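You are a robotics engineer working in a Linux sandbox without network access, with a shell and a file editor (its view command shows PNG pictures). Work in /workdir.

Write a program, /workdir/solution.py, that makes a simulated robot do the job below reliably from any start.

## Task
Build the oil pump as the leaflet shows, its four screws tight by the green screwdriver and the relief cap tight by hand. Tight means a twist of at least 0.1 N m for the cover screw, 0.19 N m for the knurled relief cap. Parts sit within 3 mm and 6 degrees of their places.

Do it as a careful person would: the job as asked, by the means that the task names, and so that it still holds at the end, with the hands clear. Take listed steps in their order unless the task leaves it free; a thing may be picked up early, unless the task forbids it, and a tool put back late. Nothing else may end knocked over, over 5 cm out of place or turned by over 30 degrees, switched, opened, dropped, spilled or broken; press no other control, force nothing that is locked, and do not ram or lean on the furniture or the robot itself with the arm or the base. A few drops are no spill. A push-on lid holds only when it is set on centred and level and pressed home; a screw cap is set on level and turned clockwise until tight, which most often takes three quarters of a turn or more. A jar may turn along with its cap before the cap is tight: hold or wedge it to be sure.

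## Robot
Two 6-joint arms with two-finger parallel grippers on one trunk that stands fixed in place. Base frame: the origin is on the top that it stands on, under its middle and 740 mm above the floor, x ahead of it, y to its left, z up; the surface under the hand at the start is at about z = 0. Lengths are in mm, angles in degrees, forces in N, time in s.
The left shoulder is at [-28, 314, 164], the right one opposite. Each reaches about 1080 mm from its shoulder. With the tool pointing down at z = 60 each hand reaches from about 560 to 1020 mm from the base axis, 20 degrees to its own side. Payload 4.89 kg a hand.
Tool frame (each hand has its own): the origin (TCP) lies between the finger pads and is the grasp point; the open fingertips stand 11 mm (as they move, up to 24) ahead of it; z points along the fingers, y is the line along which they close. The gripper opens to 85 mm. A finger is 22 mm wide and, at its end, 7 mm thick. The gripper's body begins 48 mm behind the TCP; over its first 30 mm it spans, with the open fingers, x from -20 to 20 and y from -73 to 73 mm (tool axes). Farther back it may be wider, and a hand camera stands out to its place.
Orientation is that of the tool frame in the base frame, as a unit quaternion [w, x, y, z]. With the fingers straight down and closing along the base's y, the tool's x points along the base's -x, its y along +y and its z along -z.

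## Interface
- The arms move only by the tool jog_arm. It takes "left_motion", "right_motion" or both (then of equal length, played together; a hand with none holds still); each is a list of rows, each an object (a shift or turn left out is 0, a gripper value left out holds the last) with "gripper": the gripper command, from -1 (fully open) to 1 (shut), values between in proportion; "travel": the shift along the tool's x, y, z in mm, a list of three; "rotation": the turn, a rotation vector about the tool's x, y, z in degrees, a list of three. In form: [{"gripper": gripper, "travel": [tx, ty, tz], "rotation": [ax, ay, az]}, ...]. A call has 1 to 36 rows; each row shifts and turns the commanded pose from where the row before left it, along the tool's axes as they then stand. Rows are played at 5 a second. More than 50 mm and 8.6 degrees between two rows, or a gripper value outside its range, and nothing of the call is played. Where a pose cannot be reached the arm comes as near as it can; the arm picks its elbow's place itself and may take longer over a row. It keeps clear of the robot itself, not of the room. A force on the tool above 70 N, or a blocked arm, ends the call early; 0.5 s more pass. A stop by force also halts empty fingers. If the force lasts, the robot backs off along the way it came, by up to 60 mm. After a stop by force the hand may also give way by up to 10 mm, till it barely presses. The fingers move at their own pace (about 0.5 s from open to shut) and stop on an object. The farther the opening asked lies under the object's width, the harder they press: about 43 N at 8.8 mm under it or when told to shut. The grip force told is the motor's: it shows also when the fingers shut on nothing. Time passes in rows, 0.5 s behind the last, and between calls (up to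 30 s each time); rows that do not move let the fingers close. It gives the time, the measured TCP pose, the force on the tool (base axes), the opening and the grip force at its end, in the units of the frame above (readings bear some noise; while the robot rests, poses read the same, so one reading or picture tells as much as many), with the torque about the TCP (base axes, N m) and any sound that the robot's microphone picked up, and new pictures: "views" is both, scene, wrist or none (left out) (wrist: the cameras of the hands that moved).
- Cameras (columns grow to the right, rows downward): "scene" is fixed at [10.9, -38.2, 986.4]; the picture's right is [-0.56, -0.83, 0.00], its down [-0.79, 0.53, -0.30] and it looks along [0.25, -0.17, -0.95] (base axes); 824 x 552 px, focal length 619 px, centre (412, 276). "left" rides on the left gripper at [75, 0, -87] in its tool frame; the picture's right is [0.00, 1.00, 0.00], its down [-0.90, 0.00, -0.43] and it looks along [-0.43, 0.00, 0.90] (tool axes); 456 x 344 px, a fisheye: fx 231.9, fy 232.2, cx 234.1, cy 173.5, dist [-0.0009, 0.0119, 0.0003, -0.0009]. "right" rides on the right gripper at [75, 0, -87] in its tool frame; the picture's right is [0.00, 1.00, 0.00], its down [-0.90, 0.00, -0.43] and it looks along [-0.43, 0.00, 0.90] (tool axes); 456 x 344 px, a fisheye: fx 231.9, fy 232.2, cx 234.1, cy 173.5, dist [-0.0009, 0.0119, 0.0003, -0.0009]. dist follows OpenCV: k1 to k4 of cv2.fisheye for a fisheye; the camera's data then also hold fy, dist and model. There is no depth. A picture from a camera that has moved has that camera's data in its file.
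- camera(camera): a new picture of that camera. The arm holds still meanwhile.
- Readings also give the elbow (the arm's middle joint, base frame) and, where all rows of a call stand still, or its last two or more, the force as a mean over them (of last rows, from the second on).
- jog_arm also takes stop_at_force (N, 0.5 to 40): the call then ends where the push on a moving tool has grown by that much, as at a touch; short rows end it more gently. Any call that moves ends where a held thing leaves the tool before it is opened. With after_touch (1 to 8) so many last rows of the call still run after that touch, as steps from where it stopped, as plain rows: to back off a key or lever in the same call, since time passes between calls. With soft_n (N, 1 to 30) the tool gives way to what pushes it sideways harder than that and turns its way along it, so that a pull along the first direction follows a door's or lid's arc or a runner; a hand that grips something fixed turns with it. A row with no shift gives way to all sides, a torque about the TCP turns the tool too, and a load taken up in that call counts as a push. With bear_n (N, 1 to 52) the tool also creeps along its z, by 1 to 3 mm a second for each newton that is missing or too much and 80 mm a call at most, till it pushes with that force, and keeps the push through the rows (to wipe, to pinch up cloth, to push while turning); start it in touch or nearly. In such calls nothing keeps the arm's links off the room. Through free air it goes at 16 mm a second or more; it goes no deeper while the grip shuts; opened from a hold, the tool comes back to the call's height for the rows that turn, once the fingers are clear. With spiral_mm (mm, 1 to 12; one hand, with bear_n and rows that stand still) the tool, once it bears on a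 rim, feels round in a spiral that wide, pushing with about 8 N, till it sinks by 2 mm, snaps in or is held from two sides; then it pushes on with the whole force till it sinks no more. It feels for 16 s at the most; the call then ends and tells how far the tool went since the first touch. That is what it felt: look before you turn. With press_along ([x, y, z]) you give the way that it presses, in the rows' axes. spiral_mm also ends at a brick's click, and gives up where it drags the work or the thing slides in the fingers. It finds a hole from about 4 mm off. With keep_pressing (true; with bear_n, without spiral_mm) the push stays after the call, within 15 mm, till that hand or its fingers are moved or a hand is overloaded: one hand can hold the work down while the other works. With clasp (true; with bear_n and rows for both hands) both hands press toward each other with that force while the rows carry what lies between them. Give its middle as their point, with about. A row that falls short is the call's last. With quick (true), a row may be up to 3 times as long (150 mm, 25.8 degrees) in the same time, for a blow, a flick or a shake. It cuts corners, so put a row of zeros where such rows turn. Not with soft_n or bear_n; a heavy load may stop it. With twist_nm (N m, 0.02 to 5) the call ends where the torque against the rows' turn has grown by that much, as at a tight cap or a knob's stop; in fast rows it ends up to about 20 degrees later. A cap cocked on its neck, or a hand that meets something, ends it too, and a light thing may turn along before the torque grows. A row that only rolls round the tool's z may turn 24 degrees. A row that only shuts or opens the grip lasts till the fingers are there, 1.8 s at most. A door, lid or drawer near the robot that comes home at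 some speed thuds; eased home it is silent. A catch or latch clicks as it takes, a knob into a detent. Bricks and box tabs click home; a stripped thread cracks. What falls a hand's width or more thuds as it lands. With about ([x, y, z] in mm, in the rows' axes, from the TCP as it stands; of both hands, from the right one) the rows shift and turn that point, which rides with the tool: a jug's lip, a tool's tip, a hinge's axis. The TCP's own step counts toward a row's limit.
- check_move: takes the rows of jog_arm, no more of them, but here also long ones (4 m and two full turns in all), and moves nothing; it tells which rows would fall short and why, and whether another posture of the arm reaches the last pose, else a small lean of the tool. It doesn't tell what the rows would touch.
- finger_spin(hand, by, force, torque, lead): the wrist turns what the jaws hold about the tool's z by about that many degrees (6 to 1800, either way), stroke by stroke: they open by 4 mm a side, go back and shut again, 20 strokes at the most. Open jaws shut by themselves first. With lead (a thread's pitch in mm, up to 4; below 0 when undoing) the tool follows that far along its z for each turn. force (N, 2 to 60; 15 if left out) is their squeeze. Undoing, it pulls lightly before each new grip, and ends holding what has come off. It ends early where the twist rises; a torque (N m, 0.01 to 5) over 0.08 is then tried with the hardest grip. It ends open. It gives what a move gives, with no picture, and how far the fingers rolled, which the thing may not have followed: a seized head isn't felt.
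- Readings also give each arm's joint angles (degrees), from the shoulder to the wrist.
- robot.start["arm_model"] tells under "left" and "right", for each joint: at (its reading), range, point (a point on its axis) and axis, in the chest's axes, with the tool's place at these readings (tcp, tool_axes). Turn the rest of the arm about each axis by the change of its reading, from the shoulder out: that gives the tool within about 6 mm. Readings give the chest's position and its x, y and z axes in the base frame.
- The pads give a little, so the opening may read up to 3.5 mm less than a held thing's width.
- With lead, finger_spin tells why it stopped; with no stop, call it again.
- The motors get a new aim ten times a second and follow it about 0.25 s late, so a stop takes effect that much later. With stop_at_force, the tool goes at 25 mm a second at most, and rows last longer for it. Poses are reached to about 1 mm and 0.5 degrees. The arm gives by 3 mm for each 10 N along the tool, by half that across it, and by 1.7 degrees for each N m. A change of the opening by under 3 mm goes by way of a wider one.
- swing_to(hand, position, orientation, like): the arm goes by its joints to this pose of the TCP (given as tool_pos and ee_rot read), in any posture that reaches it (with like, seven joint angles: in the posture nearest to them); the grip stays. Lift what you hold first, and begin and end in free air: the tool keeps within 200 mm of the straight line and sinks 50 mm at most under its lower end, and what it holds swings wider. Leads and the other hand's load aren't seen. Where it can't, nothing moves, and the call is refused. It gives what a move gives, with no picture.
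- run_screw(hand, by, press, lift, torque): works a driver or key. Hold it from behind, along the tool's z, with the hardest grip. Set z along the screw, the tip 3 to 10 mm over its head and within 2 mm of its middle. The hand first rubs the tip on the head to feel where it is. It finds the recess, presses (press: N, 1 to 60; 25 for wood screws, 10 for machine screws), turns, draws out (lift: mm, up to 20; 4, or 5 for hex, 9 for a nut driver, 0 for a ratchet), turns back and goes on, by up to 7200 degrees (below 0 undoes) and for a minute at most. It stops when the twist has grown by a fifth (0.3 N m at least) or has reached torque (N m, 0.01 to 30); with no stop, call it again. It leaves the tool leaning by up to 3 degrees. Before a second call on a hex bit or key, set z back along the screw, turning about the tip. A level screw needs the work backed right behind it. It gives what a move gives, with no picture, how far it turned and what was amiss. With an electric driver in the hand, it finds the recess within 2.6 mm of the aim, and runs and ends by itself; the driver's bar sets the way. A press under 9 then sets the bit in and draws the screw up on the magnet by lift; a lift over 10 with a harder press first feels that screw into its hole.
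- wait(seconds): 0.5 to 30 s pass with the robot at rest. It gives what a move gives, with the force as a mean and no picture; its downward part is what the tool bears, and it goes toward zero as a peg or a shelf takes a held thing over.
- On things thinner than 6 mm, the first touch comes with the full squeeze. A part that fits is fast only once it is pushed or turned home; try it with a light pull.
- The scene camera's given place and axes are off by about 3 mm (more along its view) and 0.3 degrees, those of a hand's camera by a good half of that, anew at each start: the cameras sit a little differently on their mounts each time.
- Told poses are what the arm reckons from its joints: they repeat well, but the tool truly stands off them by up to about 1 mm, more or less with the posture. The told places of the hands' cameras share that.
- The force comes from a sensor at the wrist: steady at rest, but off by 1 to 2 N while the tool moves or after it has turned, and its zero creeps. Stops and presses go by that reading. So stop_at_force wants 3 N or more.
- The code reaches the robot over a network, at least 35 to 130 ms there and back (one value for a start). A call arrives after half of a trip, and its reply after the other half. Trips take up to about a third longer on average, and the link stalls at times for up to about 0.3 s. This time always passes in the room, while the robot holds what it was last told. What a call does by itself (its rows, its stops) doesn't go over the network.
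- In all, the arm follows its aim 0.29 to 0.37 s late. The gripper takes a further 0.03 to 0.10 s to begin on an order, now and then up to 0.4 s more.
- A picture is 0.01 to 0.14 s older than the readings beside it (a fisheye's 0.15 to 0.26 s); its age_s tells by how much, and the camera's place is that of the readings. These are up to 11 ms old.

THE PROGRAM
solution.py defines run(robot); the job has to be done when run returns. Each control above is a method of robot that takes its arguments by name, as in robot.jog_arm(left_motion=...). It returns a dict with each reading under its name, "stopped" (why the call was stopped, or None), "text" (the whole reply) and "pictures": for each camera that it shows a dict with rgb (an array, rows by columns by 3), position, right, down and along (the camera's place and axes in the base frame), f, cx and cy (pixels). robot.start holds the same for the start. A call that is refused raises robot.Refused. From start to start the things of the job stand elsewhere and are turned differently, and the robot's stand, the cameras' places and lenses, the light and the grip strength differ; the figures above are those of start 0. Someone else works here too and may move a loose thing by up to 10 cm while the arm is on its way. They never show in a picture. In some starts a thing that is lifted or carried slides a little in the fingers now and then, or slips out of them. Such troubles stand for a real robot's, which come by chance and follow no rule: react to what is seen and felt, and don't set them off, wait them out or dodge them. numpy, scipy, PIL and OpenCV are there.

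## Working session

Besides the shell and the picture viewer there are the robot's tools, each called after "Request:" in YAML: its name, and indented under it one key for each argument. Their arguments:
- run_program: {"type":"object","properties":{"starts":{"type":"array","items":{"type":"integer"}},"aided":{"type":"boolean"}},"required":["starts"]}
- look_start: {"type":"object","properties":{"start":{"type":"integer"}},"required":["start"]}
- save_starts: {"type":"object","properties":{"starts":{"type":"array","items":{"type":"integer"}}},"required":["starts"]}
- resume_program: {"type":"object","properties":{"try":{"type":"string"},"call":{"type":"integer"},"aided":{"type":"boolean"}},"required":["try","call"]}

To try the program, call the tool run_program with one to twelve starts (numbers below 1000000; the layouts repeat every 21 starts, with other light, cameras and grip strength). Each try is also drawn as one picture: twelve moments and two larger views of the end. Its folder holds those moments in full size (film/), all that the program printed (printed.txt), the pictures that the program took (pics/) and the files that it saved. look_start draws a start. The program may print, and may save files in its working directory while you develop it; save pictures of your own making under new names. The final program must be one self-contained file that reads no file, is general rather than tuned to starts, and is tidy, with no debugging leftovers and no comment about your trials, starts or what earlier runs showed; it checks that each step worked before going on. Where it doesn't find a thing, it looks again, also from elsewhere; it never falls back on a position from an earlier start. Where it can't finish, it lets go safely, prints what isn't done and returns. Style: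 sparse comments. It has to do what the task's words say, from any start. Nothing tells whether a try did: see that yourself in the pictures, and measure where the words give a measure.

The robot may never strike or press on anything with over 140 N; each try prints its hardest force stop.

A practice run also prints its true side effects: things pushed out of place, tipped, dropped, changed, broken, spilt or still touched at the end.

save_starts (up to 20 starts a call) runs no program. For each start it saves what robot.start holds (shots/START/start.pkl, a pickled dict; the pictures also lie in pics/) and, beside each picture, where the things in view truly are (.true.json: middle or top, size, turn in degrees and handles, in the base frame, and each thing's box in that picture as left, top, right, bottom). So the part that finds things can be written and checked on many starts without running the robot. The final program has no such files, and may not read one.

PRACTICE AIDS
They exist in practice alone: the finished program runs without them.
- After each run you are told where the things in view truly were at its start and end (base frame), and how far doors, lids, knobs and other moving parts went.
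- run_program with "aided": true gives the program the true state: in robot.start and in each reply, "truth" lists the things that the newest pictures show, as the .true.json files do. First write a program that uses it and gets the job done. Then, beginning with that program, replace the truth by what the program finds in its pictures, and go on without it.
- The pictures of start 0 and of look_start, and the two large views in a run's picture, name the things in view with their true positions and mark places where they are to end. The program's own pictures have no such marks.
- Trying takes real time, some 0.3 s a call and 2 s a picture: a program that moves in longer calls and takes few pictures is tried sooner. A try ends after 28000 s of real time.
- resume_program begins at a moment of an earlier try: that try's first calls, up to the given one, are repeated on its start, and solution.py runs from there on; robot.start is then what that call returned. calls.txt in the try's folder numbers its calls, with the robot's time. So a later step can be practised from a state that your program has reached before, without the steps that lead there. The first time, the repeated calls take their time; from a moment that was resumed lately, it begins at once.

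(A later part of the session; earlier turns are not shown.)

```bash
cd /workdir && cat src/50_view.py src/52_edges.py src/55_look.py
```

```text
# ---------------------------------------------------------------- pictures

class View:
    """A picture with its camera's pose, and which of its pixels the robot leaves free."""

    def __init__(self, rig, picture, hand=None):
        self.hand = hand
        self.told = pose(picture["position"], np.column_stack([picture[k] for k in ("right", "down", "along")]))
        self.T = self.told @ rig.mount.get(hand, pose())
        self.focal = np.array([picture["f"], picture.get("fy", picture["f"])])
        self.centre = np.array([picture["cx"], picture["cy"]])
        self.dist = picture.get("dist")
        self.rgb = cv2.GaussianBlur(picture["rgb"], (0, 0), 0.6)
        self.shape = self.rgb.shape[:2]
        self.backdrop = None
        self.free = norm(self.pixels() - self.centre) < (1.02 * self.focal[0] if hand else 1e3)
        for side in HANDS:
            T, capsules = links(side, rig.q(side))
            balls = rig.hand_balls(side, load=None)
            if side == hand:
                balls = balls[balls[:, 2] > -90]
            arm = [[*p, r, 0] for a, b, r in capsules for p in np.linspace(a[0], b[0], int(norm(b - a)[0] / 25) + 2)]
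            balls[:, :3] = carry(T[0], balls[:, :3])
            self.free &= ~self.cover_balls(np.vstack([balls, arm]), 3.0)
            if rig.load[side]:
                hidden = np.zeros(self.shape, np.uint8)
                for outline in rims_of(rig.load[side][0].kind, 3.0):
                    self.paint(hidden, carry(T[0] @ rig.load[side][1], outline), 1)
                self.free &= hidden == 0

    @property
    def eye(self):
        return self.T[:3, 3]

    def pixels(self):
        return np.moveaxis(np.indices(self.shape, np.float32)[::-1], 0, -1)

    def project(self, points, T=None):
        T = self.T if T is None else T
        p = (points - T[:3, 3]) @ T[:3, :3]
        r = np.hypot(p[..., 0], p[..., 1]) + 1e-9
        off_axis = np.minimum(np.arctan2(r, p[..., 2]), 1.5)
        if self.dist is None:
            spread = np.tan(off_axis)
        else:
            spread = off_axis * np.polyval([*self.dist[::-1], 1], off_axis ** 2)
        return self.centre + self.focal * p[..., :2] * (spread / r)[..., None]

    def cast(self, points, level=0.0):
        """Where the lines of sight through points meet a level plane."""
        return self.eye + (points - self.eye) * (self.eye[2] - level) / np.maximum(self.eye[2] - points[..., 2:], 20)

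    def floor(self):
        """Where each pixel's line of sight meets the table."""
        flat = (self.pixels() - self.centre) / self.focal
        spread = norm(flat) + 1e-9
        off_axis = spread / np.polyval([*self.dist[::-1], 1], spread ** 2)
        rays = np.dstack([flat * (np.sin(off_axis) / spread)[..., None], np.cos(off_axis)]) @ self.T[:3, :3].T
        return self.eye + rays * self.eye[2] / np.maximum(-rays[..., 2:], 1e-3)

    def paint(self, image, points, value):
        """Fills the outline of a convex set of points."""
        points = points[angle(points - self.eye, self.T[:3, 2]) < 84]
        if len(points) > 2:
            cv2.fillConvexPoly(image, cv2.convexHull(np.int32(self.project(points) * 16)), value, shift=4)

    def sample(self, image, uv):
        flat = np.asarray(uv, np.float32).reshape(-1, 2)
        rows = np.resize(flat, (len(flat) // 1024 + 1, 1024, 2))
        values = cv2.remap(image, rows, None, cv2.INTER_LINEAR)
        return values.reshape(-1, *image.shape[2:])[:len(flat)].reshape(*uv.shape[:-1], *image.shape[2:])

    def cover_balls(self, balls, margin):
        mask = np.zeros(self.shape, np.uint8)
        to, radius = balls[:, :3] - self.eye, balls[:, 3] + margin
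        keep = (norm(to) > radius) & (angle(to, self.T[:3, 2]) < 100)
        to, half = unit(to[keep]), np.arcsin(radius[keep] / norm(to[keep]))[:, None, None]
        u = unit(np.cross(to, self.T[:3, 0] + 0.3 * self.T[:3, 1]))
        a = np.linspace(0, 2 * np.pi, 16, endpoint=False)[:, None]
        cone = np.cos(half) * to[:, None] + np.sin(half) * (np.cos(a) * u[:, None] + np.sin(a) * np.cross(to, u)[:, None])
        for outline in self.project(self.eye + cone):
            cv2.fillPoly(mask, [np.round(outline).astype(np.int32)], 1)
        return mask > 0


def lattice(low, high, step, z=0.0):
    x, y = (np.arange(a, b, step, dtype=float) for a, b in zip(low, high))
    return np.stack(np.broadcast_arrays(x[:, None], y, float(z)), -1)


def tints(rgb):
    """Brightness, red against green, and green against blue, on a log scale."""
    return np.log(rgb + np.float32(6)) @ np.array([[0.3, 1, 0], [0.5, -1, 1], [0.2, 0, -1]], np.float32)


def guess_station(views):
    """Where the red plate and the two racks stand on the green mat, and how plainly."""
    floor, stencil = lattice((0, -1100), (700, 600), 4, 10), lattice((-120, -340), (120.1, 280), 4, 3)
    plate, rack, rack2 = (Thing(k, pose()).distance(stencil) for k in ("base", "gear rack", "pin rack"))
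    fixed = np.minimum(plate, np.minimum(rack, rack2))
    ring = (plate < 0) & (Thing("base", pose()).distance(stencil + 15 * Z) > 4)
    band = (fixed > 4) & (fixed < 35)
    score = 0
    for view in views:
        tint = tints(view.rgb)
        green = (tint[..., 2] * 0.3 - tint[..., 1])[view.free & (tint[..., 0] > 3)]
        mat = np.median(tint[view.free & (tint[..., 0] > 3)][green > np.percentile(green, 85)], 0)
        tint = tint - mat
        is_mat = (tint[..., 1] < 0.11) & (np.abs(tint[..., 2]) < 0.2)
        is_red = (tint[..., 1] > 0.55) & (tint[..., 2] < 0.25)
        uv = view.project(floor)
        for mask, weights in ((2 * is_mat - 1, band - 1.0 * (fixed < 0)), (is_red, 5.0 * ring - 2 * band)):
            seen = view.sample((mask * view.free).astype(np.float32), uv)
            score = score + cv2.matchTemplate(seen, weights.astype(np.float32), cv2.TM_CCORR)
    i, j = np.unravel_index(score.argmax(), score.shape)
    rival = np.where(norm(np.moveaxis(np.indices(score.shape), 0, -1) - [i, j]) > 15, score, 0).max()
    return shift(*(floor[i, j] - stencil[0, 0])[:2]), score[i, j] - rival


# ---------------------------------------------------------------- fitting models to edges

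RAY_STEPS = np.array([1.5, 3, 5, 8, 12, 17, 23, 30, 38, 48, 60, 75])[:, None]
PROFILE = np.arange(-8, 8.1, 0.5)


def edges(thing, eye, others=()):
    """Points and directions of the edges that show from eye."""
    step = 1.2 + (thing.high - thing.low).max() / 70
    local = carry(inv(thing.T), eye)
    points, directions = [], []
    for solid in [*thing.solids, *HOLES.get(thing.kind, ())]:
        x, y, z, radius, _, half, corner = solid
        ring, normals = rim(solid, step)
        for level in {z - half, z + half}:
            points.append(ring + level * Z)
            directions.append(np.cross(Z, normals))
        to = (local - [x, y, 0]) * [1, 1, 0]
        if half and corner == radius < norm(to):
            for sign in (-1, 1):
                out = carry(turn(Z, sign * np.degrees(np.arccos(radius / norm(to)))), radius * unit(to))
                levels = np.arange(z - half + step / 2, z + half, step)[:, None]
                points.append(out + [x, y, 0] + levels * Z)
                directions.append(Z + 0 * levels)
    points, directions = carry(thing.T, np.vstack(points)), np.vstack(directions) @ thing.T[:3, :3].T
    rays = points[:, None] + RAY_STEPS * unit(eye - points)[:, None]
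    shown = thing.distance(rays).min(1) > -0.15
    for other in others:
        if other is not thing and other.distance(thing.middle) < thing.radius + 70:
            shown[shown] = other.distance(rays[shown]).min(1) > 0
    return points[shown], directions[shown]


def edge_offsets(view, points, directions, width):
    """Per edge point: its pixel and normal, the offset of the picture's edge along that, and its strength."""
    uv = view.project(points)
    along = view.project(points + 0.1 * directions) - uv
    normals = unit(along[:, ::-1] * [1, -1])
    profile = view.sample(view.rgb, uv[:, None] + PROFILE[:, None] * normals[:, None]).astype(np.float32)
    slope = norm((profile[:, 2:] - profile[:, :-2]) / (profile.mean(1, keepdims=True) + 25)) ** 2
    pull = slope * np.exp(-0.5 * (PROFILE[1:-1] / width) ** 2)
    total = pull.sum(1) + 1e-9
    offsets = pull @ PROFILE[1:-1] / total
    free = np.minimum(*(view.sample(view.free.view(np.uint8), uv + s * 2 * normals) for s in (-1, 1)))
    strength = total / width / (total / width + 0.04) * np.minimum(norm(along) / 0.1, 2) / 2
    return uv, normals, offsets, strength * free


def nudge(amounts):
    return pose(amounts[:3]) @ turn(amounts[3:])


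def edge_equations(view, thing, width, moves, others=()):
    """Weighted pixel offsets of the thing's edges, and how each of the small moves changes them."""
    points, directions = edges(thing, view.eye, others)
    if not len(points):
        return np.zeros((0, len(moves))), np.zeros(0)
    uv, normals, offsets, strength = edge_offsets(view, points, directions, width)
    weight = np.sqrt(strength / (1 + (offsets / (0.6 * width)) ** 2))
    slopes = np.stack([dot(view.project(carry(move, points)) - uv, normals) for move in moves], 1)
    return slopes * weight[:, None], offsets * weight


def solve(equations, spreads, drift):
    """The least-squares step; spreads is how far each unknown may stray, drift how far it has."""
    A, b = (np.concatenate(part) for part in zip(*equations))
    prior = 4.0 / np.square(spreads)
    return np.linalg.solve(A.T @ A + np.diag(prior), A.T @ b - prior * drift)


def calibrate(rig, views):
    """Fits the station's place and both camera mounts to the edges of the pump base."""
    steps = np.eye(6)
    spreads = np.array([30, 30, 0.5, 0.05, 0.05, 0.2] + [2, 2, 2, 0.25, 0.25, 0.25] * 2)
    rough, drift = rig.station, np.zeros(18)
    for width in (5, 5, 4, 4, 3, 3, 2, 2, 1.5, 1.5, 1.2, 1.2, 1, 1, 1, 1):
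        base, equations = Thing("base", rig.station), []
        for view in views:
            moves = [base.T @ nudge(s) @ inv(base.T) for s in steps]
            moves += [view.T @ inv(nudge(s * (view.hand == hand))) @ inv(view.T) for hand in HANDS for s in steps]
            equations.append(edge_equations(view, base, width, moves))
        drift += 1.4 * solve(equations, spreads, drift)
        rig.station = rough @ nudge(drift[:6])
        rig.mount = {hand: nudge(drift[6 * i + 6:6 * i + 12]) for i, hand in enumerate(HANDS)}
        for view in views:
            view.T = view.told @ rig.mount[view.hand]


def fit_edges(thing, views, spreads, others=(), frame=np.eye(4), widths=(2, 2, 1.5, 1.5, 1.2, 1.2, 1, 1)):
    """Moves the thing onto its edges; spreads says how far it may shift and turn about frame's axes."""
    rough, drift = thing.T, np.zeros(6)
    pivot = pose(thing.middle, frame[:3, :3])
    moves = [pivot @ nudge(step) @ inv(pivot) for step in np.eye(6)]
    for width in widths:
        drift += 1.4 * solve([edge_equations(v, thing, width, moves, others) for v in views], spreads, drift)
        thing.T = pivot @ nudge(drift) @ inv(pivot) @ rough
    return drift


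def support(thing, view, moves, others=()):
    """How plainly the view shows the thing's edges after each of the moves."""
    points, directions = edges(thing, view.eye, others)
    turns = moves[:, :3, :3].transpose(0, 2, 1)
    points = points @ turns + moves[:, None, :3, 3]
    uv = view.project(points)
    along = view.project(points + 0.1 * directions @ turns) - uv
    weight = np.minimum(norm(along) / 0.1, 2) * view.sample(view.free.view(np.uint8), uv)
    contrasts = []
    for step in (1.3 * unit(along[..., ::-1] * [1, -1]), 1.3 * unit(along)):
        a, b = (view.sample(view.rgb, uv + s * step).astype(np.float32) for s in (-1, 1))
        change = norm((a - b) / ((a + b) / 2 + 25))
        contrasts.append(change / (change + 0.2))
    return ((contrasts[0] - contrasts[1]) * weight).sum(1) / (weight.sum(1) + 10)


# ---------------------------------------------------------------- looking

SIGHT = carry(turn(Y, 7), GAZE)
LOOK_TURNS = np.array([turn(Z, yaw) @ DOWN @ turn(Y, pitch) @ turn(X, lean) for yaw in range(0, 360, 30)
                       for pitch, lean in ((0, 0), (-15, 0), (15, 0), (-30, 0), (0, -25), (0, 25), (15, -40), (15, 40))])


def snap(rig, hand):
    rig.read(rig.robot.wait(seconds=0.5))
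    return View(rig, rig.robot.camera(camera=hand)["pictures"][hand], hand)


def sees(view, point, reach):
    around = view.project(point + 14 * np.vstack([np.eye(3), -np.eye(3)]))
    to = view.eye - point
    return norm(to) < reach and angle(to, Z) < 52 and view.sample(view.free.astype(np.float32), around).min() > 0.9


def novelty(directions, known):
    """By how many degrees each direction differs from the nearest known one."""
    return angle(directions[:, None], np.array([-Z, *known])).min(1)


def look(rig, point, distance, known=(), hands=HANDS):
    """A picture of point from a side that is not yet known, or None."""
    tools = LOOK_TURNS.copy()
    backs = -tools[:, :3, :3] @ SIGHT
    tools[:, :3, 3] = point + distance * backs - tools[:, :3, :3] @ CAMERA
    sight = point + np.linspace(0.2, 0.85, 9)[:, None] * distance * backs[:, None]
    fresh = novelty(backs, known)
    usable = (fresh > 17) & (rig.room_distance(sight).min(1) > 8) & (height(tools, gripper_balls(85)) > CRUISE)
    options = []
    for rank, hand in enumerate(hands):
        q = joints(hand, tools)
        good = usable & (spare_room(rig, hand, [(tools, rig.hand_balls(hand))]) > 8)
        for i in np.flatnonzero(good):
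            capsules = links(hand, q[i])[1] + links(OTHER[hand], rig.q(OTHER[hand]))[1][:2]
            if capsule_distance(sight[i][None], capsules).min() > 15:
                travel = norm((q[i] - rig.q(hand)) * SWEEP)
                slant = abs(angle(backs[i], Z) - 28)
                options.append((min(fresh[i], 45) - 0.08 * travel - 0.6 * slant - 22 * rank, hand, tools[i]))
    for _, hand, T in sorted(options, key=lambda option: -option[0])[:3]:
        try:
            if rig.load[hand] is None and rig.opening[hand] < 85:
                rig.go(hand, T)
                if rig.clearance(hand, rig.q(hand), gripper_balls(85))[0] > 5:
                    rig.set_opening(hand, 85)
            else:
                rig.go(hand, T)
            return snap(rig, hand)
        except Setback:
            continue
    return None


def look_round(rig, point, distance, count, views=(), hands=HANDS):
    """Adds to views until count of them show point from different sides."""
    views, known = list(views), []
    for view in views:
        if sees(view, point, 1.45 * distance) and novelty((view.eye - point)[None], known)[0] > 22:
            known.append(view.eye - point)
    while len(known) < count:
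        view = look(rig, point, distance, known, hands) or look(rig, point, 1.35 * distance, known, hands)
        if view is None:
            break
        views.append(view)
        known.append(view.eye - point)
    return views


def survey_views(rig):
    views = []
    for i, y in enumerate(np.linspace(-345, 290, 7)):
        for x in np.linspace(-190, 190, 4)[::1 - i % 2 * 2]:
            point = carry(rig.station, [x, y, 20])
            if min(norm((point - SHOULDER * m)[:2]) for m in MIRROR.values()) > 95 and norm(point[:2]) > 75:
                views = look_round(rig, point, 255, 3, views)
    return views
```

```bash
cd /workdir && cat src/53_find.py
```

```text
# ---------------------------------------------------------------- finding parts by their outlines

# Mean and spread of the tints of each surface, taken against those of the mat.
PAINTS = {
    "bright": ((0.55, 0.14, -0.16), (0.45, 0.06, 0.06)), "mirror": ((-0.4, 0.12, -0.06), (0.5, 0.07, 0.08)),
    "black": ((-1.5, 0.12, -0.12), (0.5, 0.1, 0.11)), "sheen": ((-0.7, 0.22, -0.12), (0.4, 0.06, 0.07)),
    "brass": ((0.2, 0.21, 0.08), (0.45, 0.07, 0.1)), "gold": ((-0.2, 0.53, 0.87), (0.6, 0.15, 0.28)),
    "gleam": ((0.6, 0.24, 0.3), (0.4, 0.13, 0.28)), "blue": ((-0.3, -0.38, -0.65), (0.7, 0.16, 0.2)),
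    "green": ((0.1, -0.28, 0.38), (0.35, 0.11, 0.12)),
}
STEEL, DARK, BRONZE = ("bright", "mirror"), ("black", "sheen"), ("gold", "gleam")
LOOKS = {
    "dowel": [STEEL], "housing": [("blue",)], "drive": [STEEL] * 3, "idler": [STEEL, DARK, STEEL],
    "cover": [("bright",)], "bush": [BRONZE] * 2, "screw": [("brass",)] * 2, "piston": [STEEL],
    "spring": [("gold",)], "cap": [BRONZE], "driver": [DARK, STEEL, ("green",), DARK, ("green",)],
}
COUNTS = dict.fromkeys(LOOKS, 1) | {"dowel": 2, "bush": 2, "screw": 4}
MAT, LINE, PLATE, RACK, BLOCK = range(1, 6)
FACES = {("base", 0): BLOCK, ("housing", 0): BLOCK, ("cover", 0): BLOCK, ("base", 1): PLATE,
         ("gear rack", 0): RACK, ("pin rack", 0): RACK}
MARKS = {"base": [slab(7.5, 43, 7, 7, -41, corner=0)],
         "gear rack": [rod(4, 16, 17, 44, 120), rod(4, 16, 17, -64, 240)],
         "pin rack": [rod(4, 12, 13, 39, -299), rod(4, 12, 13, -59, -161)]}
LEAN = turn(Y, 26.8)
DRIVER_SPINE = np.array([(z, 3) for z in range(0, 100, 15)] + [(116, 12.5), (140, 14.7), (160, 15.7), (180, 15), (194, 13)])
SOCKETS = [("dowel", (-40, -173 - 38 * i, 4)) for i in range(2)] + [("screw", (20, -173 - 38 * i, 4)) for i in range(4)]


def density(tint, mean, spread):
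    spread = np.float32(spread)
    return np.exp(-0.5 * np.square((tint - np.float32(mean)) / spread) @ np.ones(3, np.float32)) / spread.prod(-1)


def fixed(rig):
    return [t for t in rig.things if t.built or t.kind not in LOOKS]


def loose(rig):
    held = [load[0] for load in rig.load.values() if load]
    return [t for t in rig.things if t.kind in LOOKS and not t.built and t not in held]


def ground_labels(rig, view):
    """Which fixed surface each pixel would show with no part in the way; 0 where that is not known."""
    x, y, _ = np.moveaxis(carry(inv(rig.station), view.floor()), -1, 0)
    labels = np.select([(np.abs(x + 10) > 290) | (y < -377) | (y > 480), np.abs(y - 300) > 8.5, np.abs(y - 300) < 3.5],
                       [0, MAT, LINE]).astype(np.uint8)
    solids = [(solid[2] + solid[5], FACES.get((thing.kind, i), 0), thing.T, solid) for thing in fixed(rig)
              for i, solid in enumerate([*thing.solids, *HOLES.get(thing.kind, ()), *MARKS.get(thing.kind, ())])]
    for _, label, T, solid in sorted(solids, key=lambda s: s[0] + s[2][2, 3] - 0.1 * bool(s[1])):
        rims = ends(solid, 1 + max(solid[3:5]) / 6, 2.5)
        view.paint(labels, carry(T, np.linspace(*rims, int(solid[5] / 25) + 2).reshape(-1, 3)), 0)
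        if label:
            view.paint(labels, carry(T, ends(solid, 6, -2.0)[1]), label)
    return labels * view.free


def local_mean(tint, where, spread):
    """The tint of a surface as it varies across the picture, leaving out whatever lies on it."""
    small, where = tint[1::3, 1::3], where[1::3, 1::3]
    mean = np.broadcast_to(np.median(small[where], 0), small.shape)
    for blur, slack in ((13, 1.7), (4.5, 1.3)):
        weight = np.float32(where & (norm((small - mean) / spread) < slack))[..., None]
        sums = cv2.GaussianBlur(np.dstack([(small - mean) * weight, weight]), (0, 0), blur)
        mean = mean + sums[..., :3] / (sums[..., 3:] + 0.01)
    return cv2.resize(mean, tint.shape[1::-1])


def read_backdrop(rig, view):
    """Per pixel: the tints against the mat, how well the fixed surface explains them, and if that is known."""
    labels, tint = ground_labels(rig, view), tints(view.rgb)
    if np.count_nonzero(labels == MAT) < 400:
        return np.zeros((*view.shape, 5), np.float32)
    mat = local_mean(tint, labels == MAT, (0.7, 0.07, 0.12))
    noise = np.sqrt(1 + np.square(30 * np.exp(-tint[..., :1])) * np.float32([0, 1, 1]))
    change, known = tint - mat, labels == MAT
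    for label, spread in ((LINE, (1, 3, 6)), (PLATE, (1.5, 4, 1.3)), (RACK, (1, 1, 1)), (BLOCK, (1, 1, 1))):
        where = labels == label
        if where[1::3, 1::3].sum() > 15:
            own = local_mean(tint, where, np.multiply(spread, (0.35, 0.07, 0.12)))
            change[where], noise[where] = (tint - own)[where], noise[where] * spread
            known |= where
    fit = density(change, 0, noise * (0.1, 0.027, 0.03))
    fit += 0.4 * density(change, (-0.45, 0.01, 0), noise * (0.4, 0.04, 0.05))
    return np.dstack([tint - mat, np.log(fit + 1e-3) * view.free, known]).astype(np.float32)


def shadow(image, view, outlines, origin, cell, values=itertools.repeat(1)):
    """Draws solids as the view casts them on the level of origin; image rows go along x."""
    for points, value in zip(outlines, values):
        spots = (view.cast(points, origin[2]) - origin)[:, 1::-1] / cell
        cv2.fillConvexPoly(image, cv2.convexHull(np.int32(spots * 16)), value, shift=4)


@functools.cache
def rims_of(kind, grow=0.0):
    return [ends(solid, max(solid[3:5]) / 2.5, grow).reshape(-1, 3) for solid in SHAPES[kind]]


def evidence(rig, view, plane, others, looks=(None,)):
    """Over a lattice: where the view tells anything, then per look how much it speaks for a new part (-1 to 1)."""
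    if view.backdrop is None:
        view.backdrop = read_backdrop(rig, view)
    values = view.sample(view.backdrop, view.project(plane))
    tint, ground = values[..., :3], np.exp(values[..., 3])
    taken = np.zeros(ground.shape, np.uint8)
    for other in others:
        outlines = [carry(other.T, r) for r in rims_of(other.kind, 1.0)]
        shadow(taken, view, outlines, plane[0, 0], plane[1, 0, 0] - plane[0, 0, 0])
    known = np.float32((ground > 60) | ((values[..., 4] > 0.99) & (taken == 0)))
    if looks[0] is None:
        odds = [25 / ground]
    else:
        fits = {name: density(tint, *paint) for name, paint in PAINTS.items()}
        rival = ground / 3 + 0.06 * sum(fits.values()) + 1
        odds = [(np.max([fits[name] for name in look], 0) + 1) / rival for look in looks]
    return np.array([known] + [np.clip(np.log(o) / 2.3, -1, 1) * known for o in odds], np.float32)


def sharpness(view, points):
    """Pixels per square millimetre of a level plane at points."""
    to = view.eye - points
    return (view.focal[0] / norm(to)) ** 2 * np.clip(unit(to)[..., 2], 0, 1)


def best_views(views, point, count=6):
    """The sharpest views of point, from different sides as far as possible."""
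    ring = point + 12 * np.vstack([np.eye(3), -np.eye(3)])
    worth = np.array([sharpness(v, point) * v.sample(v.free.view(np.uint8), v.project(ring)).mean() ** 2 for v in views])
    sides, chosen = np.array([v.eye - point for v in views]), []
    while len(chosen) < count and worth.max() > 0.12:
        chosen.append(views[worth.argmax()])
        worth = worth * np.minimum(angle(sides, sides[worth.argmax()]) / 25, 1)
    return chosen


def match(rig, views, kind, centre, reach, turns, levels, others):
    """The part's best pose near centre; turns are its attitudes and levels the heights of its lowest point."""
    part = Thing(kind, pose())
    middle, cell = part.middle, max(part.radius / (26 if reach < 10 else 16), 0.9)
    looks = list(dict.fromkeys(LOOKS[kind]))
    holes = [ends(hole, 6)[1] for hole in HOLES.get(kind, ()) if hole[3] > 8]
    rims = [r - middle for r in rims_of(kind, -0.5 * cell) + holes]
    marks = np.array([looks.index(look) + 1 for look in LOOKS[kind]] + [0] * len(holes))
    rests = -((np.vstack(rims_of(kind)) - middle) @ turns[:, 2, :3].T).min(0)
    steps = np.arange(-int(reach / cell), int(reach / cell) + 1) * cell
    spots = np.stack(np.meshgrid(centre[0] + steps, centre[1] + steps, levels, indexing="ij"), -1).reshape(-1, 3)
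    half = reach + 1.35 * part.radius + 14
    plane = lattice(centre[:2] - half, centre[:2] + half, cell, centre[2])
    maps = []
    for view in views:
        layers = evidence(rig, view, plane, others, looks)
        layers[1:] -= 0.08 * (1 - layers[0])
        maps.append(layers * np.float32(np.minimum(sharpness(view, plane), 1.5) * cell ** 2))

    def total(k, places, area=False):
        result, anchor = 0, places.mean(0)
        outlines = [anchor + carry(turns[k], r) for r in rims]
        for view, layers in zip(views, maps):
            seen = view.cast(anchor, centre[2])
            size = int(np.abs(view.cast(np.vstack(outlines), centre[2]) - seen).max() / cell) + 1
            order = np.argsort([r[0, 2] * dot(turns[k][:3, 2], view.eye - anchor) for r in rims])
            stencil = np.zeros((2 * size + 1,) * 2, np.uint8)
            shadow(stencil, view, [outlines[i] for i in order], seen - size * cell * (X + Y), cell, marks[order].tolist())
            sums = sum(cv2.filter2D(layers[0 if area else i], -1, np.float32(stencil == i), borderType=cv2.BORDER_CONSTANT)
                       for i in range(1, len(layers)))
            result = result + view.sample(sums, (view.cast(places, centre[2]) - plane[0, 0])[:, 1::-1] / cell)
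        return result

    scores = np.array([total(k, spots + rest * Z) for k, rest in enumerate(rests)])
    k, i = np.unravel_index(scores.argmax(), scores.shape)
    place = spots[i] + rests[k] * Z
    part.T = pose(place) @ turns[k] @ pose(-middle)
    part.score = float(scores[k, i])
    part.quality = part.score / (total(k, place[None], True)[0] + 30)
    return part


def attitudes(kind):
    """Groups of attitudes in which a part may rest; the first is the usual one."""
    if kind in PLATES:
        return [np.array([turn(Z, yaw) for yaw in range(0, 180, 10)])]
    if kind == "driver":
        return [np.array([turn(Z, yaw) @ turn(Y, 86.5) for yaw in range(0, 360, 8)])]
    tilts = {"drive": (41, 69.5, 90, 108), "idler": (41, 70, 90, 120.5), "bush": (72, 90), "screw": (86,)}
    yaws = range(0, 360 if kind in tilts else 180, 20)
    groups = [[pose()]] + [[turn(Z, yaw) @ turn(Y, tilt) for yaw in yaws] for tilt in tilts.get(kind, (90,))]
    return [np.array(group) for group in groups + [[DOWN]] * (kind in ("bush", "screw"))]


def odd_attitudes(kind):
    """Attitudes in which a fallen part may lean on other things."""
    if kind in PLATES:
        return np.array([turn(Z, yaw) @ turn(Y, tilt) @ turn(Z, spin) for tilt in (10, 22, 34, 48, 65, 85)
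                         for yaw in range(0, 360, 30) for spin in range(0, 180, 15)])
    return np.array([turn(Z, yaw) @ turn(Y, tilt) for tilt in range(0, 91 if kind in REVERSIBLE else 181, 15)
                     for yaw in range(0, 360, 20 if tilt % 180 else 360)])


def lowest(thing):
    return carry(thing.T, np.vstack(rims_of(thing.kind)))[:, 2].min()


def upright(part):
    return angle(part.axis, Z) < 3


def support_levels(rig, point, reach):
    """Heights on which a part near point may rest."""
    solids = [(t.T, s) for t in rig.things if t.built or t.kind in MARKS for s in t.solids if min(s[3:5]) > 8]
    return sorted({0} | {round(T[2, 3] + s[2] + s[5]) for T, s in solids
                         if (np.abs(carry(inv(T), point) - s[:3])[:2] < s[3:5] + reach).all()})


def gap_to(part, things):
    skin = carry(part.T, part.skin(4))
    return min(t.distance(skin).min() for t in things)


def sunk(rig, part, lift=0.0):
    """How deep the part reaches into what is built or fixed, their bores aside."""
    skin, depth = carry(part.T, part.skin(4)) + lift * Z, 0.0
    for thing in (t for t in rig.things if t.built or t.kind in MARKS):
        beside = [norm(carry(inv(thing.T), skin)[:, :2] - hole[:2]) - hole[3] for hole in HOLES.get(thing.kind, ())]
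        depth = max(depth, np.min([-thing.distance(skin), *beside], 0).max())
    return depth


def polish(rig, views, part, others):
    """Betters a rough match by a finer search and then by the part's edges."""
    R, level, things = pose(R=part.T[:3, :3]), lowest(part), others + fixed(rig)
    turns, levels, spreads, askew = [R], [level], [3, 3, 0.01, 0.01, 0.01, 0.01], part.askew
    if askew:
        for size in (8, 4, 2):
            turns = [turn(a, size) @ R for a in itertools.product((-1, 0, 1), repeat=3)]
            levels, spreads = np.unique(np.clip(level + size * np.linspace(-1, 1, 5), 0, None)), [2] * 6
            part = match(rig, views, part.kind, part.middle, size + 2, np.array(turns), levels, others)
            R, level = pose(R=part.T[:3, :3]), lowest(part)
        turns, levels = [R], [level]
    elif part.kind in PLATES:
        turns, spreads[5] = [turn(Z, yaw) @ R for yaw in range(-6, 7, 2)], 3
    elif not upright(part):
        turns, spreads[5] = [turn(Z, yaw) @ R for yaw in range(-12, 13, 3)], 2
        if gap_to(part, things) < 2:
            turns = [T @ turn(Y, lean) for T in turns for lean in (-12, -6, 0, 6, 12)]
            levels, spreads = np.unique(np.clip(level + np.arange(-4, 5, 2.0), 0, None)), [2, 2, 1, 2, 2, 2]
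    part = match(rig, views, part.kind, part.middle, 6, np.array(turns), levels, others)
    fit_edges(part, views, spreads, things)
    part.T = shift(z=next((z for z in np.arange(0, 3.1, 0.5) if sunk(rig, part, z) < 0.4), 0)) @ part.T
    part.found, part.askew = rig.now["time"], askew
    return part


def matches(rig, views, kind, seed, others):
    """The best rough pose near seed for each way that the part may rest."""
    radius = Thing(kind, pose()).radius
    levels, reach = support_levels(rig, seed, radius / 2), 0.8 * radius + 5
    parts = [match(rig, views, kind, seed, reach, turns, levels, others) for turns in attitudes(kind)]
    if kind in rig.lost and missing(rig, kind) and min(t.distance(seed) for t in rig.things) < 1.5 * radius:
        parts.append(match(rig, views, kind, seed, reach, odd_attitudes(kind), np.arange(0, 71, 5), others))
        parts[-1].askew = True
    return parts


def afloat(rig, part):
    return part.askew and gap_to(part, rig.things) > 3


def identify(rig, views, seed, area, others):
    """The part that best explains a blob of that area at seed, or None."""
    def worth(part):
        prior = (0.8 if part.askew else 1 if upright(part) else 0.93) * (1 if missing(rig, part.kind) else 0.85)
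        return part.score * max(part.quality, 0) ** 0.3 * prior

    patch = lattice(seed[:2] - 6, seed[:2] + 6.1, 1.5, seed[2])
    found = []
    for kind, looks in LOOKS.items():
        if kind == "driver" or sum(t.kind == kind and t.built for t in rig.things) == COUNTS[kind]:
            continue
        hints = [np.maximum(evidence(rig, v, patch, others, looks)[1:].max(0), 0).mean() for v in views]
        if np.mean(hints) > 0.08 and area > 0.2 * Thing(kind, pose()).volume ** (2 / 3):
            found += [p for p in matches(rig, views, kind, seed, others) if p.distance(seed) < 12 and p.quality > 0.15]
    found = sorted(found, key=worth, reverse=True)[:4]
    found = [polish(rig, views, part, others) for part in found if worth(part) > 0.75 * worth(found[0])]
    found = [p for p in found if p.quality > 0.22 and sunk(rig, p) < (4.5 if p.quality > 0.5 else 2.5) and not afloat(rig, p)]
    return max(found, key=lambda part: worth(part) * (1 - 0.03 * sunk(rig, part)), default=None)


def votes(rig, views, plane, others, look=None):
    """Over a lattice: how far the views agree that something not yet explained is there (-1 to 1)."""
    sums = np.zeros((2, *plane.shape[:2]), np.float32)
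    for view in views:
        sharp = np.minimum(sharpness(view, plane), 1)
        rows, columns = (np.flatnonzero((sharp > 0.25).any(axis)) for axis in (1, 0))
        if len(rows) > 1 and len(columns) > 1:
            window = np.s_[rows[0]:rows[-1] + 1, columns[0]:columns[-1] + 1]
            sums[:, window[0], window[1]] += evidence(rig, view, plane[window], others, [look]) * sharp[window]
    return sums[1] / (sums[0] + 0.25)


def trace_driver(rig, views, collar, butt):
    """The driver whose handle runs between these points, at rest where the views show its shaft."""
    hub, tilt = pose((collar + butt) / 2) @ turn(Z, heading(butt - collar)), angle(butt - collar, Z)
    shaft = Thing("driver", hub @ turn(Y, tilt) @ shift(z=-155), SHAPES["driver"][:3])
    near = list(dict.fromkeys(best_views(views, hub[:3, 3], 4) + best_views(views, shaft.middle, 4)))
    poses = (hub @ np.array([shift(0, y, z) for y in (-2.5, 0, 2.5) for z in range(-15, 10, 2)])[:, None, None]
             @ np.array([turn(Z, yaw) for yaw in np.arange(-9, 9.1, 0.7)])[:, None]
             @ np.array([turn(Y, tilt + a) for a in np.arange(-18, 18.1, 1.5)]) @ shift(z=-155)).reshape(-1, 4, 4)
    gaps = rig.room_distance(poses[:, None, :3, 3] + DRIVER_SPINE[:, :1] * poses[:, None, :3, 2]) - DRIVER_SPINE[:, 1]
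    unrest = np.abs(gaps[:, :-3].min(1)) + np.abs(gaps[:, -3:].min(1))
    calm = np.argsort(unrest)[:900]
    scores = sum((support(shaft, view, poses[calm] @ inv(shaft.T)) for view in near), -0.06 * unrest[calm])
    driver = Thing("driver", poses[calm[scores.argmax()]])
    fit_edges(driver, near, [3, 3, 0.01, 0.01, 0.01, 2], rig.things, widths=(4, 3, 3, 2, 2, 1.5, 1.5, 1.2))
    seen = match(rig, near, "driver", driver.middle, 0, pose(R=driver.T[:3, :3])[None], [lowest(driver)], loose(rig))
    driver.quality, driver.found = seen.quality, rig.now["time"]
    return scores.max() + driver.quality, driver


def trace_leaning(rig, views, collar, butt):
    """The driver whose handle runs between these points, whatever it leans on."""
    driver = Thing("driver", aligned(butt - collar, (collar + butt) / 2) @ shift(z=-155))
    driver.askew = True
    driver = polish(rig, best_views(views, driver.middle), driver, loose(rig))
    driver.T = pose(driver.T[:3, 3]) @ turn(Z, heading(driver.axis)) @ turn(Y, angle(driver.axis, Z))
    return driver.quality, driver


def trusting(rig, view):
    """The view with all its free pixels taken as telling, whatever lies behind them."""
    view = copy.copy(view)
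    view.backdrop = np.dstack([read_backdrop(rig, view)[..., :4], view.free]).astype(np.float32)
    return view


def find_driver(rig, views, low, high, trace=trace_driver, top=95):
    """The driver as a list of one or none, found by the two green ends of its handle."""
    planes = np.array([lattice(low, high, 4.0, z) for z in range(6, top, 8)])
    green = np.maximum([votes(rig, views, plane, loose(rig), ("green",)) for plane in planes], 0)
    blurred = ndimage.gaussian_filter(green, (0.8, 1.5, 1.5), mode="constant")
    peaks = (blurred == ndimage.maximum_filter(blurred, 7)) & (blurred > 0.12)
    spots = []
    for peak in planes[peaks][np.argsort(-blurred[peaks])[:5]]:
        weight = green * np.exp(-0.5 * (norm(planes - peak) / 13) ** 2)
        spots.append(np.tensordot(weight, planes, 3) / weight.sum())
    traced = [trace(rig, views, a, b) for a, b in itertools.permutations(spots, 2) if abs(norm(a - b) - 80) < 16]
    return [driver for _, driver in sorted(traced, key=lambda t: t[0]) if driver.quality > 0.2][-1:]


def seeds(rig, views, low, high, others, look=None):
    """Points at which most views show something not yet explained, and the area of it; the largest first."""
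    planes = [lattice(low, high, 2.0, z) for z in (9, 20, 32, 43) + (54, 65) * bool(rig.lost)]
    maps = [cv2.GaussianBlur(votes(rig, views, plane, others, look), (0, 0), 0.8) + 0.2 * bool(look) for plane in planes]
    best = np.max(maps, 0)
    blobs = ndimage.label(best > 0.3)[0]
    areas = 4 * np.bincount(blobs.ravel())
    bulk = cv2.GaussianBlur(np.maximum(best, 0), (0, 0), 3) * (best > 0.4)
    peaks = np.argwhere((bulk == ndimage.maximum_filter(bulk, 7)) & (bulk > 0))
    level = np.argmax([cv2.GaussianBlur(m, (0, 0), 2) for m in maps], 0)
    return [(planes[level[i, j]][i, j], areas[blobs[i, j]]) for i, j in sorted(peaks, key=lambda p: -bulk[tuple(p)])]


def hunt(rig, views, kind, low, high):
    """A lost part that hardly stands out from its ground, as a list of one or none; its edges have to show."""
    found = []
    for seed, _ in seeds(rig, views, low, high, loose(rig), LOOKS[kind][len(LOOKS[kind]) // 2])[:14]:
        near = best_views(views, seed)
        for part in matches(rig, near, kind, seed, loose(rig)) if len(near) > 2 else ():
            if part.quality > -0.15 and gap_to(part, loose(rig) + [POLE]) > -4:
                part = polish(rig, near, part, loose(rig))
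                outline = np.mean([support(part, view, pose()[None], rig.things) for view in near])
                if outline > 0.13 and sunk(rig, part) < 2.5 and not afloat(rig, part):
                    found.append((part.quality + 3 * outline - 0.15 * part.askew, part))
    return [part for _, part in sorted(found, key=lambda f: f[0])[-1:]]


def place_leaflet(rig, views):
    """The leaflet's pose, from where the mat is hidden."""
    stencil = np.pad(np.full((12, 210), -1, np.float32), ((12, 0), (15, 15)), constant_values=1)
    plane = carry(rig.station, lattice((130, -370), (300, 330), 2.0))
    seen = np.max([-evidence(rig, v, plane, ())[1] * (sharpness(v, plane) > 0.15) for v in views], 0)
    options = []
    for yaw in range(-10, 11):
        turned = cv2.warpAffine(stencil, cv2.getRotationMatrix2D((119.5, 11.5), yaw, 1) + [[0, 0, 0], [0, 0, 22]], (240, 68))
        score = cv2.matchTemplate(np.pad(np.maximum(seen, 0) - np.float32(0.5), ((22, 22), (0, 0))), turned, cv2.TM_CCORR)
        i, j = np.unravel_index(score.argmax(), score.shape)
        options.append((score[i, j], pose(plane[i + 12, j + 120]) @ turn(Z, yaw) @ LEAN))
    return max(options, key=lambda option: option[0])[1]


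def discover(rig, views, low, high):
    """Adds the parts that the views show between two corners and that are not yet known."""
    if missing(rig, "driver"):
        rig.things += find_driver(rig, views, low - 100, high + 100)
    if missing(rig, "driver") and "driver" in rig.lost:
        rig.things += find_driver(rig, [trusting(rig, view) for view in views], low - 100, high + 100, trace_leaning, 200)
    for kind, place in SOCKETS:
        part = Thing(kind, rig.station @ pose(place))
        near = best_views(views, part.middle)
        inside = (low < part.middle[:2]).all() and (part.middle[:2] < high).all()
        if inside and len(near) > 1 and all(t.distance(part.middle) > 3 for t in loose(rig)):
            part = match(rig, near, kind, part.middle, 1, pose()[None], [part.T[2, 3]], loose(rig))
            if part.quality > -0.2:
                rig.things.append(polish(rig, near, part, loose(rig)))
    for _ in range(2):
        count = len(rig.things)
        for seed, area in seeds(rig, views, low, high, loose(rig)):
            near, others = best_views(views, seed), [t for t in loose(rig) if t.distance(seed) < 170]
            patch = lattice(seed[:2] - 2, seed[:2] + 2.1, 1.0, seed[2])
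            known, odds = sum((evidence(rig, v, patch, others).mean((1, 2)) for v in near), np.zeros(2))
            part = identify(rig, near, seed, area, others) if known > 1.3 and odds > 0.35 * known else None
            if part:
                rig.things.append(part)
        if len(rig.things) == count:
            break
    for kind in rig.lost:
        if missing(rig, kind) and kind != "driver":
            rig.things += hunt(rig, views, kind, low, high)
    # Upright bare steel mirrors the mat and shows only faintly.
    for kind in ("dowel", "piston"):
        faint = []
        for seed, area in seeds(rig, views, low, high, loose(rig)) if missing(rig, kind) else ():
            near = best_views(views, seed)
            if len(near) > 2 and area < 500:
                part = match(rig, near, kind, seed, 9, pose()[None], support_levels(rig, seed, 0)[-1:], loose(rig))
                if part.quality > -0.2 and gap_to(part, rig.things) > 0.5:
                    faint.append(polish(rig, near, part, loose(rig)))
        rig.things += sorted(faint, key=lambda part: part.quality)[-1:]
```

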